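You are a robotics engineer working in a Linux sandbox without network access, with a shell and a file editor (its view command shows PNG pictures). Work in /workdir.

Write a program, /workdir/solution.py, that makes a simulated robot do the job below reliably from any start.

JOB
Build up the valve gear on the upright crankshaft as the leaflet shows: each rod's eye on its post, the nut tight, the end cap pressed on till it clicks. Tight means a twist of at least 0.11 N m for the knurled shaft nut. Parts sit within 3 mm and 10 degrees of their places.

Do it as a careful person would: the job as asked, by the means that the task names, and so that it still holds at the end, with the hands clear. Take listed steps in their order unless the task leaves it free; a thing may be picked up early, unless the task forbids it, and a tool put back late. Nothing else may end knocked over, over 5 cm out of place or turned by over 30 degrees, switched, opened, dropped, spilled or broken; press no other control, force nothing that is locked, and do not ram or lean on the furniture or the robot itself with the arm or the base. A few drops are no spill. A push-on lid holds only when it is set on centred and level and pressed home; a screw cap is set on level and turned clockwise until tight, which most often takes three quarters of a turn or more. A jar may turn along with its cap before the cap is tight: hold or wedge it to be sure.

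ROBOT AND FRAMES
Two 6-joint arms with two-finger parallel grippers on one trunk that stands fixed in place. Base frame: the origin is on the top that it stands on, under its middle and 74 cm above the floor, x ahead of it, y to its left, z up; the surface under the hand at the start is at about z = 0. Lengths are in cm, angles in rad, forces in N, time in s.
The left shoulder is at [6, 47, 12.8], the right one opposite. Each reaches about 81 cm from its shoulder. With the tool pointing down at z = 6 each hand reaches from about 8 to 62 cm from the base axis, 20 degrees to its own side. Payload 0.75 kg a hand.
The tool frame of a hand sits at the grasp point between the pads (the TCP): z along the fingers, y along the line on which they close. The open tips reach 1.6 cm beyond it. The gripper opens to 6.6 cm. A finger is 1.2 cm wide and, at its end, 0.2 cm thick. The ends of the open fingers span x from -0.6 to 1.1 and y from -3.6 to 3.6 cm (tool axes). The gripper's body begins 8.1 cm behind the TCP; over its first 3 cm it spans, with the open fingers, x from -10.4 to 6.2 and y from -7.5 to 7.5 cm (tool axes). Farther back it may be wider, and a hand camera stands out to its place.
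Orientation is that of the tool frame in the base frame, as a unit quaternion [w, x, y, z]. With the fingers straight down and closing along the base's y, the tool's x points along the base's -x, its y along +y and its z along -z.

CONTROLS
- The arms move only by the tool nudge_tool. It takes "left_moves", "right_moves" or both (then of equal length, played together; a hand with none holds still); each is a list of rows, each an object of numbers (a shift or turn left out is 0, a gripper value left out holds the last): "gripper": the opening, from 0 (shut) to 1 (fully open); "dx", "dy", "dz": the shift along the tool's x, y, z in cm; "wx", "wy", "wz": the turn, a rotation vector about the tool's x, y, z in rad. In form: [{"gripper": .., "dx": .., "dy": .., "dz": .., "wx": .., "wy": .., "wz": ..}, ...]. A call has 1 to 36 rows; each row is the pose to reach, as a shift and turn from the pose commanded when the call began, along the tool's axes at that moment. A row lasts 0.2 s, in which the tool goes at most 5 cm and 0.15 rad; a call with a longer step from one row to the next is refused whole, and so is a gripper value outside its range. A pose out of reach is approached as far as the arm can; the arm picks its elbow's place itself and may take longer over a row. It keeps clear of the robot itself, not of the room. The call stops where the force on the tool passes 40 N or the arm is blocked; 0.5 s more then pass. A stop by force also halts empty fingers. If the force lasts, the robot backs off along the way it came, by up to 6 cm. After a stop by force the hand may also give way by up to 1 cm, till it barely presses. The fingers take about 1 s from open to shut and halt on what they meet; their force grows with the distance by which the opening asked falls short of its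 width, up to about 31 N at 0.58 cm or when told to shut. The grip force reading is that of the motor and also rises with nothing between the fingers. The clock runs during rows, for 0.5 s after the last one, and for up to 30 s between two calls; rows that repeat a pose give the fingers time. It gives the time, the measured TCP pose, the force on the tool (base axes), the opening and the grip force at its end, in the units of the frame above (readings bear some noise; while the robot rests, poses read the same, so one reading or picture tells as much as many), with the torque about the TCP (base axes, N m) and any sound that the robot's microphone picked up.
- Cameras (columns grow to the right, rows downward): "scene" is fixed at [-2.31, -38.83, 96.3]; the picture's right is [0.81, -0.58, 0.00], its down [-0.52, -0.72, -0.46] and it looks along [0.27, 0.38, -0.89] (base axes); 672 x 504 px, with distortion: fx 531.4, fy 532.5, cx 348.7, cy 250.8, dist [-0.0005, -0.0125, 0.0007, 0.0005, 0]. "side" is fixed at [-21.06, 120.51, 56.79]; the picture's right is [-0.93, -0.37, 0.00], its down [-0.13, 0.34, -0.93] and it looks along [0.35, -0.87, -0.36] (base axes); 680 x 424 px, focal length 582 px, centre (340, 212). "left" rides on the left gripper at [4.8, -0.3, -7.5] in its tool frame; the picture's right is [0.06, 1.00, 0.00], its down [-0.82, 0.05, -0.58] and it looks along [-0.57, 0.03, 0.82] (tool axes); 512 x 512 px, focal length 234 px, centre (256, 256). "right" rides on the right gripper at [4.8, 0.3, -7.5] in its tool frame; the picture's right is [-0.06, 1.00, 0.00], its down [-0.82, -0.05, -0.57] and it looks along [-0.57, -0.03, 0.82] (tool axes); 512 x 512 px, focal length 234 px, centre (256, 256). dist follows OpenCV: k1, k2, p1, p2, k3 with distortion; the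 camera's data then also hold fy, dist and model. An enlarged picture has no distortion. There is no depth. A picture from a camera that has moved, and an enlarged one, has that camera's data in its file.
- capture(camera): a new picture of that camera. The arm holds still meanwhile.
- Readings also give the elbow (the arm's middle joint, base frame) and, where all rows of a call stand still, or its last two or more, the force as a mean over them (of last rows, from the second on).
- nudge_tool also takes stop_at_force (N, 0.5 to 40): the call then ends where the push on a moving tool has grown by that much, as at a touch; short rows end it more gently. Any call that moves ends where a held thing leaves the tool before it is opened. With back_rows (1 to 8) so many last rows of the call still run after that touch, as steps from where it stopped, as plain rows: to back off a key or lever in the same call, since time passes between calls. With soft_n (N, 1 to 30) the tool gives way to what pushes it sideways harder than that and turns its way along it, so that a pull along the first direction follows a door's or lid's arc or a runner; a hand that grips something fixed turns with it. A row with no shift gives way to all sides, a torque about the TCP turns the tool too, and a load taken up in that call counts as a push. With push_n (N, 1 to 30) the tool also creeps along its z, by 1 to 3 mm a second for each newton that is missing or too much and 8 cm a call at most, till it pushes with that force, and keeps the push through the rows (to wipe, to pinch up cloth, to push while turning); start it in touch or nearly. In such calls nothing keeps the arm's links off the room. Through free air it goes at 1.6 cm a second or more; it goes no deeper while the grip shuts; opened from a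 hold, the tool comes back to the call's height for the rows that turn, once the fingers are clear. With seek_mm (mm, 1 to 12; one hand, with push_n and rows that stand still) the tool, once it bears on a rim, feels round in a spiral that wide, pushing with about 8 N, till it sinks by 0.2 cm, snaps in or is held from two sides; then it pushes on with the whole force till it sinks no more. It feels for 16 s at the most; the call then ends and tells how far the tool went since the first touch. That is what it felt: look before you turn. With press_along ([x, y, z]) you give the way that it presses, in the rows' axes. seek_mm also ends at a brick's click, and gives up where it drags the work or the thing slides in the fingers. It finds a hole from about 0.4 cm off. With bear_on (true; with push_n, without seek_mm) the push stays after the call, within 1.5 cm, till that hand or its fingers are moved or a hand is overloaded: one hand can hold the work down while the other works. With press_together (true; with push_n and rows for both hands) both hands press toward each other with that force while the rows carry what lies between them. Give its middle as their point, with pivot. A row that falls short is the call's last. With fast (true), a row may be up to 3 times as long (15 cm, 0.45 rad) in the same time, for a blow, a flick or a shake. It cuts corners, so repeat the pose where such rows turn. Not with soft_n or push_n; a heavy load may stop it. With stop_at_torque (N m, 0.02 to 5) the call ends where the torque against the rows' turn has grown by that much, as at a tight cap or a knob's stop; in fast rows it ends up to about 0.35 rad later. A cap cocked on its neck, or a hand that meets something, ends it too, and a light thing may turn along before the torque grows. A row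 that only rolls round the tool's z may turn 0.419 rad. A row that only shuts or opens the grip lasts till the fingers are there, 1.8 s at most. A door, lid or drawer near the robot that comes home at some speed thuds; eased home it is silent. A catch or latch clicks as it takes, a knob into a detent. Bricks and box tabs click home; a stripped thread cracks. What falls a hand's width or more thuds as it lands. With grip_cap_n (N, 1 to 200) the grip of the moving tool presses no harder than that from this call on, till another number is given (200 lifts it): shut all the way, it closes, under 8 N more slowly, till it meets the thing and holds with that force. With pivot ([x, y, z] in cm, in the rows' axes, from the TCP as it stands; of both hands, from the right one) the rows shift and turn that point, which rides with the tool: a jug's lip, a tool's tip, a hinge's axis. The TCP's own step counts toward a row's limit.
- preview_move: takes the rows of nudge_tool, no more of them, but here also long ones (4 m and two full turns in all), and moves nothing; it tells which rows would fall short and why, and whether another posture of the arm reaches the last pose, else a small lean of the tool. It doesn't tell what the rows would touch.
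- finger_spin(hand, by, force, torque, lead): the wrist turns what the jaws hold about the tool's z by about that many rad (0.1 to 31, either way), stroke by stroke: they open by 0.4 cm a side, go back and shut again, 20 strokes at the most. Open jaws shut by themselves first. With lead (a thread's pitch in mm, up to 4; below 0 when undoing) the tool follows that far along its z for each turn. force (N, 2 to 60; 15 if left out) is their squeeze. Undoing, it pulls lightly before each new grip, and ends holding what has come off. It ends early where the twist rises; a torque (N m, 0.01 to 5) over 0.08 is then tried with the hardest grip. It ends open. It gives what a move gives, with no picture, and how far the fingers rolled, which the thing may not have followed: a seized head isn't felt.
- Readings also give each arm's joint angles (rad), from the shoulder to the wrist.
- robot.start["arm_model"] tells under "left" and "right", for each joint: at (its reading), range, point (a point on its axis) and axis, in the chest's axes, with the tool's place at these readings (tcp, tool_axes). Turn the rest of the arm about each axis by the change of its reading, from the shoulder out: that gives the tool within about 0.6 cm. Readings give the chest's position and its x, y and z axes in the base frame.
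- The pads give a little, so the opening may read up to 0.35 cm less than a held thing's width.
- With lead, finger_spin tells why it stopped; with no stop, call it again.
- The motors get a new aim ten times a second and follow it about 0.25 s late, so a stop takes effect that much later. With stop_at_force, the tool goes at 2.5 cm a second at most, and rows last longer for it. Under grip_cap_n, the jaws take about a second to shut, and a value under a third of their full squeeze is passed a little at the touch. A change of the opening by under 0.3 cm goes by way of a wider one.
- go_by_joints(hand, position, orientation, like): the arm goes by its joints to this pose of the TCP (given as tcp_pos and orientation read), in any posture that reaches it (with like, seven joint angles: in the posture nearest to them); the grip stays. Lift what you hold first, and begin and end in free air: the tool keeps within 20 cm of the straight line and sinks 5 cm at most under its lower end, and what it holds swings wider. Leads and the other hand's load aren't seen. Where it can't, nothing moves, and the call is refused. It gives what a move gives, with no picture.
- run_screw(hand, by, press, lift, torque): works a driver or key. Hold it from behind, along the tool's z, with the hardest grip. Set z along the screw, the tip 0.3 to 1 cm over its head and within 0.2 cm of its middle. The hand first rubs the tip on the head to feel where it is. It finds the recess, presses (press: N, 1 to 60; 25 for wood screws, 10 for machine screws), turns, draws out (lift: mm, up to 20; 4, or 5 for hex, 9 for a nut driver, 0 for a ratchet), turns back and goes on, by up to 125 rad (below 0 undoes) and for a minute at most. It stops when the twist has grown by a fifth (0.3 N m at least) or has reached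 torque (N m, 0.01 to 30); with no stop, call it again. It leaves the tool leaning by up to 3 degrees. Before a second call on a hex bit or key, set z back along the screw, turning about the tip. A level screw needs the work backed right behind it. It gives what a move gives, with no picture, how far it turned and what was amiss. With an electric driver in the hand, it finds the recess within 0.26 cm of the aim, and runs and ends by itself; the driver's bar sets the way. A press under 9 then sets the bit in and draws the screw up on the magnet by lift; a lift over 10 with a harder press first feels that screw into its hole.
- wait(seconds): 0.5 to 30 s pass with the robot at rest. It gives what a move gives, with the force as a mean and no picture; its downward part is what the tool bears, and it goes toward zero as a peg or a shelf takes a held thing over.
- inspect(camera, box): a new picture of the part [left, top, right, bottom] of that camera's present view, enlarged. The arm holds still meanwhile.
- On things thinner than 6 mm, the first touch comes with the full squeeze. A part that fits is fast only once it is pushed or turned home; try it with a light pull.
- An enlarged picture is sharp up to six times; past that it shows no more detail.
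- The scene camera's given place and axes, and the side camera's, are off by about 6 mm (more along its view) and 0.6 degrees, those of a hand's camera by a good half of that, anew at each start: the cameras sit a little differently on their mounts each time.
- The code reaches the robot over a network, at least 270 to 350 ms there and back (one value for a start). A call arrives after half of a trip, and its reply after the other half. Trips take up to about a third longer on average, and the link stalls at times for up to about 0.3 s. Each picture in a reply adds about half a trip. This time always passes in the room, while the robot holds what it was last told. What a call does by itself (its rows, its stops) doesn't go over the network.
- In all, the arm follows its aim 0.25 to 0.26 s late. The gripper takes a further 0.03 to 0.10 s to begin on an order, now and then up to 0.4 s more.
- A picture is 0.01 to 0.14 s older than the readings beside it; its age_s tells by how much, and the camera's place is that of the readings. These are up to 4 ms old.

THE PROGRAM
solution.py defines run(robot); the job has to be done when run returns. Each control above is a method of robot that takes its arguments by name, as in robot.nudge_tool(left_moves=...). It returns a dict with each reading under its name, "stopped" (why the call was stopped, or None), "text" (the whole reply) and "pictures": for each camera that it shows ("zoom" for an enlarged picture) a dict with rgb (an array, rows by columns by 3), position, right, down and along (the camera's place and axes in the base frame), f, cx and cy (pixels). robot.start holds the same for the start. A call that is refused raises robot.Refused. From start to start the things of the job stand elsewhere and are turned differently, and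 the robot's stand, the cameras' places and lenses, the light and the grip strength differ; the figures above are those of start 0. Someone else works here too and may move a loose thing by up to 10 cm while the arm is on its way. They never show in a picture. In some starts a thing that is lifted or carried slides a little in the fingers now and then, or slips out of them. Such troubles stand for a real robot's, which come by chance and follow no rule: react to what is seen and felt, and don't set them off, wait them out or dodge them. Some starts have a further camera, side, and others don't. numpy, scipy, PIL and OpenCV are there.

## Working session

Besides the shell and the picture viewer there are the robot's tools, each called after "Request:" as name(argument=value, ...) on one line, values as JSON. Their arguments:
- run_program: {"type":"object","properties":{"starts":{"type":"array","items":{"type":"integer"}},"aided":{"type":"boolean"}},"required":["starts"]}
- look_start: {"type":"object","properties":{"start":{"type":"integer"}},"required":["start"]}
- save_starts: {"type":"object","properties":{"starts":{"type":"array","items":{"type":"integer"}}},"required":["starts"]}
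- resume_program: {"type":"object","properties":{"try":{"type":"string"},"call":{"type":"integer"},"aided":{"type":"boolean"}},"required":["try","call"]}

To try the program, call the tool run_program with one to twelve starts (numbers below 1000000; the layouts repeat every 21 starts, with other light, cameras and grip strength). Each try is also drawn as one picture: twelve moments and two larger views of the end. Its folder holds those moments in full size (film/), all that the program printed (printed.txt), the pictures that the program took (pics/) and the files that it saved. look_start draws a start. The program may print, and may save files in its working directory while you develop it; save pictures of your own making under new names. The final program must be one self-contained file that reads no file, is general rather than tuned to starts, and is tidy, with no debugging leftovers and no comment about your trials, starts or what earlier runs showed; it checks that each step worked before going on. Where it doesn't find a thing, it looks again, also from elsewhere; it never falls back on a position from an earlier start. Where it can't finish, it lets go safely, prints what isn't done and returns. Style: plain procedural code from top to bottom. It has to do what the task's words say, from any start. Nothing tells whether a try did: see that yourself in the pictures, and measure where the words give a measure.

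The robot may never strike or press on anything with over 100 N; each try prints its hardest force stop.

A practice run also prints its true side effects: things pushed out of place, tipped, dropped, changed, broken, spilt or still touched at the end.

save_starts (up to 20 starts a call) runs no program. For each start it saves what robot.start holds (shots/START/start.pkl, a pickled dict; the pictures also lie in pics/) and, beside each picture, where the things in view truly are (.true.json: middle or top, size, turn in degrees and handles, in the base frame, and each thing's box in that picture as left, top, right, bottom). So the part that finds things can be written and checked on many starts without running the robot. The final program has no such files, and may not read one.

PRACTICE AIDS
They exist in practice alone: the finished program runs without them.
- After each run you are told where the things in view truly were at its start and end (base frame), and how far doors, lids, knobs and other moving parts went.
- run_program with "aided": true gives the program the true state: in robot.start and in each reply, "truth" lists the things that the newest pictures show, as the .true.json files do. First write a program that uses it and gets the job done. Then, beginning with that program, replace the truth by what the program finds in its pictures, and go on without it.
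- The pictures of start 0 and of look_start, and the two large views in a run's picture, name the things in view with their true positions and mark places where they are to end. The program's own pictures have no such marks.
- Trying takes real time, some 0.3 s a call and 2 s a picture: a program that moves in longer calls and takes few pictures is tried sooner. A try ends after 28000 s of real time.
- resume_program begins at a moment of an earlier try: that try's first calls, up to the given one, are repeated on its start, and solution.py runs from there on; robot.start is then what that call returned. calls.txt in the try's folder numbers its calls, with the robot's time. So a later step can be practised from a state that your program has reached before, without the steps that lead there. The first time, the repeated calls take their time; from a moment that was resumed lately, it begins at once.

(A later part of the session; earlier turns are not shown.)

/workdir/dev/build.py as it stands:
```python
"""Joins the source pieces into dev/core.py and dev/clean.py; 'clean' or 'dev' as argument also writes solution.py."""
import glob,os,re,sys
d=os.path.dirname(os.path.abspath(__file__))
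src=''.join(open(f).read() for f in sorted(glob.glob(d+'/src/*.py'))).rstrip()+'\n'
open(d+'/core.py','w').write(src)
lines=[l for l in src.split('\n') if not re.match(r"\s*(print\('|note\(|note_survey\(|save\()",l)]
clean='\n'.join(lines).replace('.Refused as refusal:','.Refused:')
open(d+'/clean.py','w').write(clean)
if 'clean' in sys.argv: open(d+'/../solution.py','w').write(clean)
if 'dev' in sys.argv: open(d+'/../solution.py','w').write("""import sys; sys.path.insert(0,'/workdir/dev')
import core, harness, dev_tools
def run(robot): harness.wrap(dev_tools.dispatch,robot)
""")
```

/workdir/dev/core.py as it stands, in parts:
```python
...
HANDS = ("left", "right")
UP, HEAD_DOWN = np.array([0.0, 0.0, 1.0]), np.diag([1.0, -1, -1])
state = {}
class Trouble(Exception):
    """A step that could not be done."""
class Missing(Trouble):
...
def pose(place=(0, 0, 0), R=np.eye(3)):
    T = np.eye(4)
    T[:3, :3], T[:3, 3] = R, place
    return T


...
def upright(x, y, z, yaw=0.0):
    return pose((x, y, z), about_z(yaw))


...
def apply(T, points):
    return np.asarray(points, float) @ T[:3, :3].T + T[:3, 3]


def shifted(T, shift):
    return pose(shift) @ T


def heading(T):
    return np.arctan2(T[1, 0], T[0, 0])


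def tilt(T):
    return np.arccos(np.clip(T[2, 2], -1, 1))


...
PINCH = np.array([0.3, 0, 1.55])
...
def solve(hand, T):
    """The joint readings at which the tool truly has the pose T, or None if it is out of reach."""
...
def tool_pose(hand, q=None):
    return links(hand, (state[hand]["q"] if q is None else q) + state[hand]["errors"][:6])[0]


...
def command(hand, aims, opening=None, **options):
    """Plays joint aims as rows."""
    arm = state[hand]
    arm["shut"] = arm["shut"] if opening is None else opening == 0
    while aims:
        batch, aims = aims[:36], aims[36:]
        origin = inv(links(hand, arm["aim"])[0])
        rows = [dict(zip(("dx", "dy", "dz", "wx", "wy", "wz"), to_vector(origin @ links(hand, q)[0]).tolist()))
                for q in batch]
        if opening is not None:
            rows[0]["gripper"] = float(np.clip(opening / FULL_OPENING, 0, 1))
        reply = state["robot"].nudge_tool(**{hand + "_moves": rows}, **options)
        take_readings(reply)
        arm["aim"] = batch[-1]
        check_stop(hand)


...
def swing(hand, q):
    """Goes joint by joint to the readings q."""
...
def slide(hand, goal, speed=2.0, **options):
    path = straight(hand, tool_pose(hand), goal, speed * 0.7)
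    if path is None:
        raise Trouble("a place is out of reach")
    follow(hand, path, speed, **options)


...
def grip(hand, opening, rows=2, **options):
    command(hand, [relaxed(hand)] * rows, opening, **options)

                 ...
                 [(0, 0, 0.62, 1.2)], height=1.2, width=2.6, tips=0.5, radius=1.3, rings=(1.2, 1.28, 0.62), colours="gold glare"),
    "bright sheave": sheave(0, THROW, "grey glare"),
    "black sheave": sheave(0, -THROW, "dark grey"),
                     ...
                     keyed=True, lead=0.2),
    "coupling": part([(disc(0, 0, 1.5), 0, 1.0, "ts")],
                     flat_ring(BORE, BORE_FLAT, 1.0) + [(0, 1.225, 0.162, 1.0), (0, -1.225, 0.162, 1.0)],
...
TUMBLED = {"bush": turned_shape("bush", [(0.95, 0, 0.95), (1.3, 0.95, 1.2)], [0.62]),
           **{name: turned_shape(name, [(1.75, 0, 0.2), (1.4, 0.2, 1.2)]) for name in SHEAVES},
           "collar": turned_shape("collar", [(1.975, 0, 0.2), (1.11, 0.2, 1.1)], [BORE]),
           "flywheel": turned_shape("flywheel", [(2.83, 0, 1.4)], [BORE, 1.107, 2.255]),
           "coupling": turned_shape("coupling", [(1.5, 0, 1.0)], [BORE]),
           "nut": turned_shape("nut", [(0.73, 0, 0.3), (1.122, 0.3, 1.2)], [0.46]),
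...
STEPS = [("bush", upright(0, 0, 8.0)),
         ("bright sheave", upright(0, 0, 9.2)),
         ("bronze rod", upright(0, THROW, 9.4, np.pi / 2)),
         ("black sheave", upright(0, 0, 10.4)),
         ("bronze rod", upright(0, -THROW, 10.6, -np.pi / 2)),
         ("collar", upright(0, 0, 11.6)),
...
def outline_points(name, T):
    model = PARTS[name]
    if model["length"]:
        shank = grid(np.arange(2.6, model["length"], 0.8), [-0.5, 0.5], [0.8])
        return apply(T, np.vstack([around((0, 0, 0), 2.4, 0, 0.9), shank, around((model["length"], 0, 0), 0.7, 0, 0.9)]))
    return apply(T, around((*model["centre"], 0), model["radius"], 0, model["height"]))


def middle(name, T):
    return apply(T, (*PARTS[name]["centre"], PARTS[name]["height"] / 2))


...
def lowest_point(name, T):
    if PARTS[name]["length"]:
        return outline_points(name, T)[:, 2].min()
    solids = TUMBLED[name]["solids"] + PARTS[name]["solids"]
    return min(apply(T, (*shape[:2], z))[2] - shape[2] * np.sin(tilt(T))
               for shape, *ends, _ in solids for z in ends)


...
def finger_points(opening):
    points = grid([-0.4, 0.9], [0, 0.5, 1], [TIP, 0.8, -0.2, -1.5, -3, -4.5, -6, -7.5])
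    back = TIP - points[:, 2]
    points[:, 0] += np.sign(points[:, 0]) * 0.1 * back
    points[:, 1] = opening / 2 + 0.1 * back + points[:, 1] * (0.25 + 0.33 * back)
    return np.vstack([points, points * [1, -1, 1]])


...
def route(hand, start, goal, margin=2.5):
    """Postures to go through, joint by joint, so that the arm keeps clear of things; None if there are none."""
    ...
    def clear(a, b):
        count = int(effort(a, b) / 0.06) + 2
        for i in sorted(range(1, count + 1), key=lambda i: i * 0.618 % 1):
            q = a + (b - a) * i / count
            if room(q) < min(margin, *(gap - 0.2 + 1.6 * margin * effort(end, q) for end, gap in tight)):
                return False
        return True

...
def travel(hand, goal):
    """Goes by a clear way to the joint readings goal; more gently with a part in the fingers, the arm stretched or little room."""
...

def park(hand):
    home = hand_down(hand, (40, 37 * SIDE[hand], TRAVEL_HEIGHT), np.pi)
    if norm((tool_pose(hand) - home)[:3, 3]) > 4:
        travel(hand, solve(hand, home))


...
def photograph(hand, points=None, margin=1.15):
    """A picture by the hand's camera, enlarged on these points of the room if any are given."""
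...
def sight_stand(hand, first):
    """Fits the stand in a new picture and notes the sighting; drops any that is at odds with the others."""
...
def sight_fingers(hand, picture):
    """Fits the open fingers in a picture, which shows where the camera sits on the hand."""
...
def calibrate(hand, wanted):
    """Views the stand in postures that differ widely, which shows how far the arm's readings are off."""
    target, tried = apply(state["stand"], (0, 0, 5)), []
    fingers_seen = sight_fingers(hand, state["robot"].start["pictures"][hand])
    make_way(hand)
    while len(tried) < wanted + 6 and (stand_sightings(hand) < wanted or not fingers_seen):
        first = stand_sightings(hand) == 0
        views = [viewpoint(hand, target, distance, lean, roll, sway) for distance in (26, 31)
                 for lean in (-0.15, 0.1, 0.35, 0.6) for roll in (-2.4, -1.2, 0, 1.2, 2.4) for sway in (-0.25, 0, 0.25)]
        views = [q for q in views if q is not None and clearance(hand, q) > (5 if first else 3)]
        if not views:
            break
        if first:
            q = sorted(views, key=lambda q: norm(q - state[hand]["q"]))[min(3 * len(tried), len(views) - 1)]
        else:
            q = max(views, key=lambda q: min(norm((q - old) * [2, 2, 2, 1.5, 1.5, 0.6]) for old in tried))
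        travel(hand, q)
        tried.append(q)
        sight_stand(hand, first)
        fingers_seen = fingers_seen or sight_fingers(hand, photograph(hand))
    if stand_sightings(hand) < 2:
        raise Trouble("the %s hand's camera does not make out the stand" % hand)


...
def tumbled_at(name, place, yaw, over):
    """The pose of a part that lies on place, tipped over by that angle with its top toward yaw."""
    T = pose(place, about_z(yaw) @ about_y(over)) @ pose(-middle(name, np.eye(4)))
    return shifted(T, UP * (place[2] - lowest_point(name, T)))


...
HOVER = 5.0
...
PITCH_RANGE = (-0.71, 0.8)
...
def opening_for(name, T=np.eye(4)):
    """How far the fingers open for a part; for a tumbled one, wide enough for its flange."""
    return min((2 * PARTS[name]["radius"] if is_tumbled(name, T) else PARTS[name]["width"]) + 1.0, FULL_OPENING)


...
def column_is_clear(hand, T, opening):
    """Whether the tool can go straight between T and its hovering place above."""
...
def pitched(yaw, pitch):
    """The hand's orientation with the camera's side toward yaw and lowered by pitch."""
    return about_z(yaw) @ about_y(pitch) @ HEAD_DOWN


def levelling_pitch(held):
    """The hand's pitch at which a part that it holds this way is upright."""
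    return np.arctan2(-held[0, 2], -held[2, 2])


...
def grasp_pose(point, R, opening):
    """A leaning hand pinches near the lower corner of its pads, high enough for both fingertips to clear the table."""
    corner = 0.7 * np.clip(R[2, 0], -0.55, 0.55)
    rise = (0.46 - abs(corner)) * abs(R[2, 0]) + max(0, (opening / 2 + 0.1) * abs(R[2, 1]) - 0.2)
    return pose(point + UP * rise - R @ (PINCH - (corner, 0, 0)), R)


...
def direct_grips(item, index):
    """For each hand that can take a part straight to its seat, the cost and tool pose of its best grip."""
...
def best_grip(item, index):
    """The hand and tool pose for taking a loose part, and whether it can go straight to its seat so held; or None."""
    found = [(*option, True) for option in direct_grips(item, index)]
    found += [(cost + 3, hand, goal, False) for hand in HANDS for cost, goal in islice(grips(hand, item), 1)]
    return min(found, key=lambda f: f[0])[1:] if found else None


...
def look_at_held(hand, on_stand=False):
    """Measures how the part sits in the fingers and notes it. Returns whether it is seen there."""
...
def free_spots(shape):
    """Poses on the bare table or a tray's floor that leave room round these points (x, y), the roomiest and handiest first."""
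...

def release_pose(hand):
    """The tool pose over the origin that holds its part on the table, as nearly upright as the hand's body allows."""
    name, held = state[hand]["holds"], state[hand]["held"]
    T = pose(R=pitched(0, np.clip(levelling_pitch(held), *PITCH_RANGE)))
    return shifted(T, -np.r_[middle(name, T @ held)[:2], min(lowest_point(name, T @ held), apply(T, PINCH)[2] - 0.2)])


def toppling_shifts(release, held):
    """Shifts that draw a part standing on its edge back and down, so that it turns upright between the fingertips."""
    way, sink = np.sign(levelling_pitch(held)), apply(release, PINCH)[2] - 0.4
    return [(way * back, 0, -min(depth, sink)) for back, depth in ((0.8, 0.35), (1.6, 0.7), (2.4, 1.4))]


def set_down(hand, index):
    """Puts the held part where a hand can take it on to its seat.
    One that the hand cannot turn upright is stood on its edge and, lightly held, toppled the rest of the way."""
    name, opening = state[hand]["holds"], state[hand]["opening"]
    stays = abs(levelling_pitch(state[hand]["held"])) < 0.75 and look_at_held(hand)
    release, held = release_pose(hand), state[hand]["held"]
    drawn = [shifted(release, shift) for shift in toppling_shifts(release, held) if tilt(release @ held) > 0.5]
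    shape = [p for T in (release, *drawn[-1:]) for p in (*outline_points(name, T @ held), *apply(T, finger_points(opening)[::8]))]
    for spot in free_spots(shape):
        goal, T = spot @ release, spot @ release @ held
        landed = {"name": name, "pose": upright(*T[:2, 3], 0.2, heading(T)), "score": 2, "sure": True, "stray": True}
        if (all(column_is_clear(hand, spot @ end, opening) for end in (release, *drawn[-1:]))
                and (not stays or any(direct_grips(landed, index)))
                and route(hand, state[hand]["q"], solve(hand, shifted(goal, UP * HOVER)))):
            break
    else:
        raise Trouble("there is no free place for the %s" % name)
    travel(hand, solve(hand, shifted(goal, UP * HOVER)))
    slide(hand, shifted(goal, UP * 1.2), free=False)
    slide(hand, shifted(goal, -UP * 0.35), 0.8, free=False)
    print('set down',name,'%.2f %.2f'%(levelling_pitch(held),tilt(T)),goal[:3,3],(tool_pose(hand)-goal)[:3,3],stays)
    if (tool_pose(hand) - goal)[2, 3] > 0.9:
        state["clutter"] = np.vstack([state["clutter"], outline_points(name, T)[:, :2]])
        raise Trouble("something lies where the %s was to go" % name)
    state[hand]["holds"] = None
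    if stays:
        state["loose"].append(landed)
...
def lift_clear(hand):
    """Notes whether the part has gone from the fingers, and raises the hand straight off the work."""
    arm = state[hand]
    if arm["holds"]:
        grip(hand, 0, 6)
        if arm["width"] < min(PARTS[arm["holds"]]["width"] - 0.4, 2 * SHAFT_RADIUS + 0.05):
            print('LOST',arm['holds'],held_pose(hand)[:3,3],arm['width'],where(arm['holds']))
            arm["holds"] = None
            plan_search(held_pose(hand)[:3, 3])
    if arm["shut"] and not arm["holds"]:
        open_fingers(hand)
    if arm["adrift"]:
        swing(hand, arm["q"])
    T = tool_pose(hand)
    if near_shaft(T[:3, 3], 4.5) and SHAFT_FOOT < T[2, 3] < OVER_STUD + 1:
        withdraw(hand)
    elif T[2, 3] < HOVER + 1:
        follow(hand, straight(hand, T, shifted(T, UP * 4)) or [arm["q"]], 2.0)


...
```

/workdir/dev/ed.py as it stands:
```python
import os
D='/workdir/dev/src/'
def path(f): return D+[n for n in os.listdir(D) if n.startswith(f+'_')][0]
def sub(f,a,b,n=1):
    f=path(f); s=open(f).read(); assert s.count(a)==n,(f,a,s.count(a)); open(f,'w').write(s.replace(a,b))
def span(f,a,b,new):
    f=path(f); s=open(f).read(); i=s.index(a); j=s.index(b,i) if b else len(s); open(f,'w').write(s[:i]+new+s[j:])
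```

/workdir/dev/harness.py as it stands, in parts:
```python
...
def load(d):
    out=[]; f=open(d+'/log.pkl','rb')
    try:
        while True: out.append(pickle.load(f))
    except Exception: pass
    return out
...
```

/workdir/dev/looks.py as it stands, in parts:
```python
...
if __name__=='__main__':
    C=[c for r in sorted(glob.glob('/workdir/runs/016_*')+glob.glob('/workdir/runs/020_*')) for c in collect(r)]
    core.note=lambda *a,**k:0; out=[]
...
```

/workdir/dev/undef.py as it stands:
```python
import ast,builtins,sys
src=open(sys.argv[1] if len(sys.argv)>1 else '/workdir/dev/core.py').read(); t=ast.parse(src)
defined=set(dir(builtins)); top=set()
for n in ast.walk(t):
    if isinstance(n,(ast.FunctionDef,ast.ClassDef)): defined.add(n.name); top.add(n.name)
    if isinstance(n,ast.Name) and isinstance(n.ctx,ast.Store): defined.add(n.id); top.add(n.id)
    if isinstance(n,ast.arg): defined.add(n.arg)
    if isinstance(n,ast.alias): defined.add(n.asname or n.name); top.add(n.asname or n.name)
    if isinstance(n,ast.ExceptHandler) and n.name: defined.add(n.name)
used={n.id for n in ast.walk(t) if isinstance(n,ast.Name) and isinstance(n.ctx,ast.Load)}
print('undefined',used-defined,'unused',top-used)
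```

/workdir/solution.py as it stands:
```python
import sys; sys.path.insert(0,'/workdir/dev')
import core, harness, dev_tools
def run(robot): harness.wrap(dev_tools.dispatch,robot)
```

```bash
cd /workdir; python3 - <<'E'
import sys; sys.path.insert(0,'dev')
from ed import *
span('h','def release_pose','    travel(hand, solve(hand, shifted(goal, UP * HOVER)))\n    slide(hand, shifted(goal, UP * 1.2)','''def release_pose(hand):
    """The tool pose over the origin that holds its part on the table, as nearly upright as the hand's body allows."""
    name, held = state[hand]["holds"], state[hand]["held"]
    T = pose(R=pitched(0, np.clip(levelling_pitch(held), *PITCH_RANGE)))
    lowest = min(lowest_point(name, T @ held), apply(T, PINCH)[2] - 0.2 - 0.2 * abs(T[2, 0]))
    return shifted(T, -np.r_[middle(name, T @ held)[:2], lowest])


def toppling_poses(release, held):
    """Tool poses that draw a part standing on its edge back and down, so that it turns upright between the fingertips,
    and the grasp from the other side by which one that stays on its side can be turned further."""
    way, sink = np.sign(levelling_pitch(held)), apply(release, PINCH)[2] - 0.4
    return ([shifted(release, (way * back, 0, -min(depth, sink))) for back, depth in ((0.8, 0.35), (1.6, 0.7), (2.4, 1.4))],
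            [grasp_pose(np.array([way * 1.5, 0, 0.4]), pitched(0, -0.7 * way), 0)])


def set_down(hand, index):
    """Puts the held part where a hand can take it on to its seat.
    One that the hand cannot turn upright is stood on its edge and, lightly held, toppled the rest of the way."""
    name, opening = state[hand]["holds"], state[hand]["opening"]
    stays = abs(levelling_pitch(state[hand]["held"])) < 0.75 and look_at_held(hand)
    release, held = release_pose(hand), state[hand]["held"]
    drawn, regrasp = toppling_poses(release, held) if name in TUMBLED and tilt(release @ held) > 0.3 else ([], [])
    shape = [p for T in (release, *drawn) for p in (*outline_points(name, T @ held), *apply(T, finger_points(opening)[::8]))]
    for spot in free_spots(np.array(shape)):
        goal, T = spot @ release, spot @ release @ held
        landed = {"name": name, "pose": upright(*T[:2, 3], 0.2, heading(T)), "score": 2, "sure": True, "stray": True}
        if (all(column_is_clear(hand, spot @ end, opening) for end in (release, *drawn[-1:], *regrasp))
                and (not stays or any(direct_grips(landed, index)))
                and route(hand, state[hand]["q"], solve(hand, shifted(goal, UP * HOVER)))):
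            break
    else:
        raise Trouble("there is no free place for the %s" % name)
''')
E
python3 dev/build.py dev; cat > /tmp/s3.py <<'E'
import sys; sys.path.insert(0,'/workdir/dev')
from dv import *
import harness, core, dev_tools, time, glob, io, contextlib
core.where=lambda n:''
def follow(hand,path,*a,**k): state[hand]['q']=path[-1]
core.follow=follow; core.swing=lambda h,q:follow(h,[q]); core.grip=lambda *a,**k:0; core.look_at_held=lambda *a:True; core.home_in=lambda *a:0
rng=np.random.default_rng(0)
for run in sorted(glob.glob('/workdir/runs/020_*'))[:10]:
  d,_=pickle.load(open(run+'/state_step0.pkl','rb')); 
  for name in rng.choice(['bright sheave','collar','coupling','nut','cap','bush'],3,replace=False):
    state.clear(); state.update(pickle.loads(pickle.dumps(d))); state.update(hunches=[],shunned=[],dice=np.random.default_rng(1))
    for h in HANDS: state[h]['shut']=False
    state['reply']={'left_ft_force':[0,0,0],'right_ft_force':[0,0,0],'left_grasp_force':0,'right_grasp_force':0}
    index=[n for n,_ in STEPS].index(name)
    T=tumbled_at(name,np.array([20,rng.choice([-25,25]),0.]),rng.uniform(0,6),np.pi); item=dict(name=name,pose=T,sure=True,score=1)
    hand,goal,_=best_grip(item,index); state[hand].update(holds=name,held=inv(goal)@T,opening=opening_for(name,T),width=3); state[hand]['q']=solve(hand,shifted(goal,UP*HOVER))
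    t0=time.time(); f=io.StringIO()
    try:
        with contextlib.redirect_stdout(f): set_down(hand,index)
        P=tool_pose(hand)@state[hand]['held']; ax=P[:3,2]; S=tumbled_at(name,np.r_[P[:2,3],0],np.arctan2(ax[1],ax[0])+rng.normal(0,0.3),1.57); h2,g2,_=best_grip(dict(name=name,pose=S,sure=True,score=1),index)
        print(run[14:],hand,f.getvalue().split('\n')[0][:70],'%.1f s'%(time.time()-t0),'next %.2f'%levelling_pitch(inv(g2)@S))
    except Trouble as e: print(run,e)
E
python3 /tmp/s3.py
```

```text
020_start11 right set down cap 2.44 1.64 [ 11.087 -10.527   1.821] [ 0.   -0.   -0.35] F 1.2 s next 0.87
020_start11 left set down bush 2.44 1.64 [36.   10.92  2.34] [-0.    0.   -0.35] False 1.9 s next 0.87
020_start11 left set down nut 2.44 1.64 [36.    10.92   2.163] [-0.   -0.   -0.35] Fals 2.0 s next 1.50
020_start12 left set down cap 2.44 1.64 [11.087 10.527  1.821] [ 0.    0.   -0.35] Fals 1.7 s next 0.87
020_start12 left set down bush 2.44 1.64 [ 9.203 12.46   2.34 ] [ 0.    0.   -0.35] Fal 1.9 s next 0.87
020_start12 right set down collar 2.44 1.64 [16.56  -8.97   2.961] [-0.   -0.   -0.35] F 2.0 s next -0.97
020_start13 left set down bright sheave 2.44 1.64 [ 8.987 12.585  2.736] [-0.   -0.   - 2.4 s next 0.87
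020_start13 left set down bush 2.44 1.64 [ 9.203 12.46   2.34 ] [ 0.    0.   -0.35] Fal 1.8 s next 0.87
020_start13 right set down collar 2.44 1.64 [18.56  -0.97   2.961] [-0.    0.   -0.35] F 1.5 s next 0.87
020_start15 right set down nut 2.44 1.64 [18.46  -2.797  2.163] [ 0.   -0.   -0.35] Fals 1.5 s next 0.87
020_start15 right set down bush 2.44 1.64 [18.46  -2.797  2.34 ] [-0.   -0.   -0.35] Fal 1.2 s next 0.87
020_start15 right set down cap 2.44 1.64 [18.527 -0.913  1.821] [-0.   -0.   -0.35] Fals 1.3 s next 0.87
020_start16 left set down collar 2.44 1.64 [13.03  17.44   2.961] [ 0.    0.   -0.35] F 3.2 s next 0.87
020_start16 right set down cap 2.39 1.59 [ 13.084 -10.529   1.827] [-0.   -0.   -0.35] F 1.9 s next 0.87
020_start16 left set down coupling 2.44 1.64 [10.883 11.49   2.54 ] [ 0.   -0.   -0.35] 2.3 s next 1.12
020_start17 left set down bush 2.44 1.64 [11.203 10.46   2.34 ] [-0.    0.   -0.35] Fal 1.6 s next 0.87
020_start17 left set down nut 2.44 1.64 [11.203 10.46   2.163] [ 0.    0.   -0.35] Fals 1.4 s next 0.97
020_start17 right set down collar 2.39 1.59 [18.561 -8.972  2.985] [-0.   -0.   -0.35] F 1.7 s next 0.87
020_start19 right set down bush 2.44 1.64 [18.46  -0.797  2.34 ] [ 0.    0.   -0.35] Fal 1.6 s next 0.87
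020_start19 left set down cap 2.44 1.64 [11.087 10.527  1.821] [ 0.    0.   -0.35] Fals 1.8 s next 1.12
020_start19 left set down coupling 2.44 1.64 [ 9.117 12.51   2.54 ] [-0.   -0.   -0.35] 1.6 s next 1.32
020_start20 right set down nut 2.44 1.64 [ 13.203 -10.46    2.163] [ 0.    0.   -0.35] F 1.6 s next 0.87
020_start20 right set down coupling 2.44 1.64 [ 13.117 -10.51    2.54 ] [ 0.    0.   -0. 1.7 s next 0.87
020_start20 left set down cap 2.44 1.64 [ 9.087 12.527  1.821] [-0.    0.   -0.35] Fals 1.5 s next 0.87
020_start6 right set down coupling 2.44 1.64 [18.51  -6.883  2.54 ] [ 0.    0.   -0.35] 1.6 s next 0.87
020_start6 left set down collar 2.44 1.64 [ 9.03  24.56   2.961] [ 0.    0.   -0.35] F 2.3 s next 0.87
020_start6 left set down bush 2.44 1.64 [ 9.203 24.46   2.34 ] [-0.    0.   -0.35] Fal 1.9 s next 0.87
020_start9 left set down bright sheave 2.44 1.64 [ 8.987 12.585  2.736] [ 0.    0.   - 2.2 s next 0.87
020_start9 left set down nut 2.44 1.64 [11.203 10.46   2.163] [ 0.    0.   -0.35] Fals 1.8 s next 0.87
020_start9 left set down bush 2.44 1.64 [11.203 10.46   2.34 ] [ 0.    0.   -0.35] Fal 1.8 s next 0.87
```

```bash
cd /workdir; ls runs | tail -5; python3 dev/undef.py; cat solution.py | head -5
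```

```text
022_start43
023_start400
023_start401
023_start402
023_start403
undefined {'save', 'note', 'note_survey'} unused {'_', 'run'}
import sys; sys.path.insert(0,'/workdir/dev')
import core, harness, dev_tools
def run(robot): harness.wrap(dev_tools.dispatch,robot)
```

```bash
cd /workdir; python3 - <<'E'
import sys; sys.path.insert(0,'dev')
from ed import *
sub('k','''    if arm["adrift"]:
        swing(hand, arm["q"])
    T = tool_pose(hand)
''','''    T = tool_pose(hand)
''')
sub('k','''    arm = state[hand]
    if arm["holds"]:
        grip(hand, 0, 6)
''','''    arm = state[hand]
    if arm["adrift"]:
        swing(hand, arm["q"])
    if arm["holds"]:
        grip(hand, 0, 6)
''')
sub('e','''def park(hand):''','''def gets_to(hand, goal):
    """Tries to take an empty hand to the joint readings goal; returns whether it got there."""
    try:
        travel(hand, goal)
    except Trouble:
        swing(hand, state[hand]["q"])
        return False
    return True


def park(hand):''')
sub('f','''        travel(hand, q)
        tried.append(q)
        sight_stand(hand, first)
        fingers_seen = fingers_seen or sight_fingers(hand, photograph(hand))
''','''        tried.append(q)
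        if gets_to(hand, q):
            sight_stand(hand, first)
            fingers_seen = fingers_seen or sight_fingers(hand, photograph(hand))
''')
sub('g','''    travel(hand, q)
    view = photograph''','''    if not gets_to(hand, q):
        return
    view = photograph''')
E
python3 dev/build.py dev; python3 dev/undef.py; python3 -c "
import sys; sys.path.insert(0,'dev'); import experiments"
```

```text
undefined {'note', 'save', 'note_survey'} unused {'run', '_'}
```

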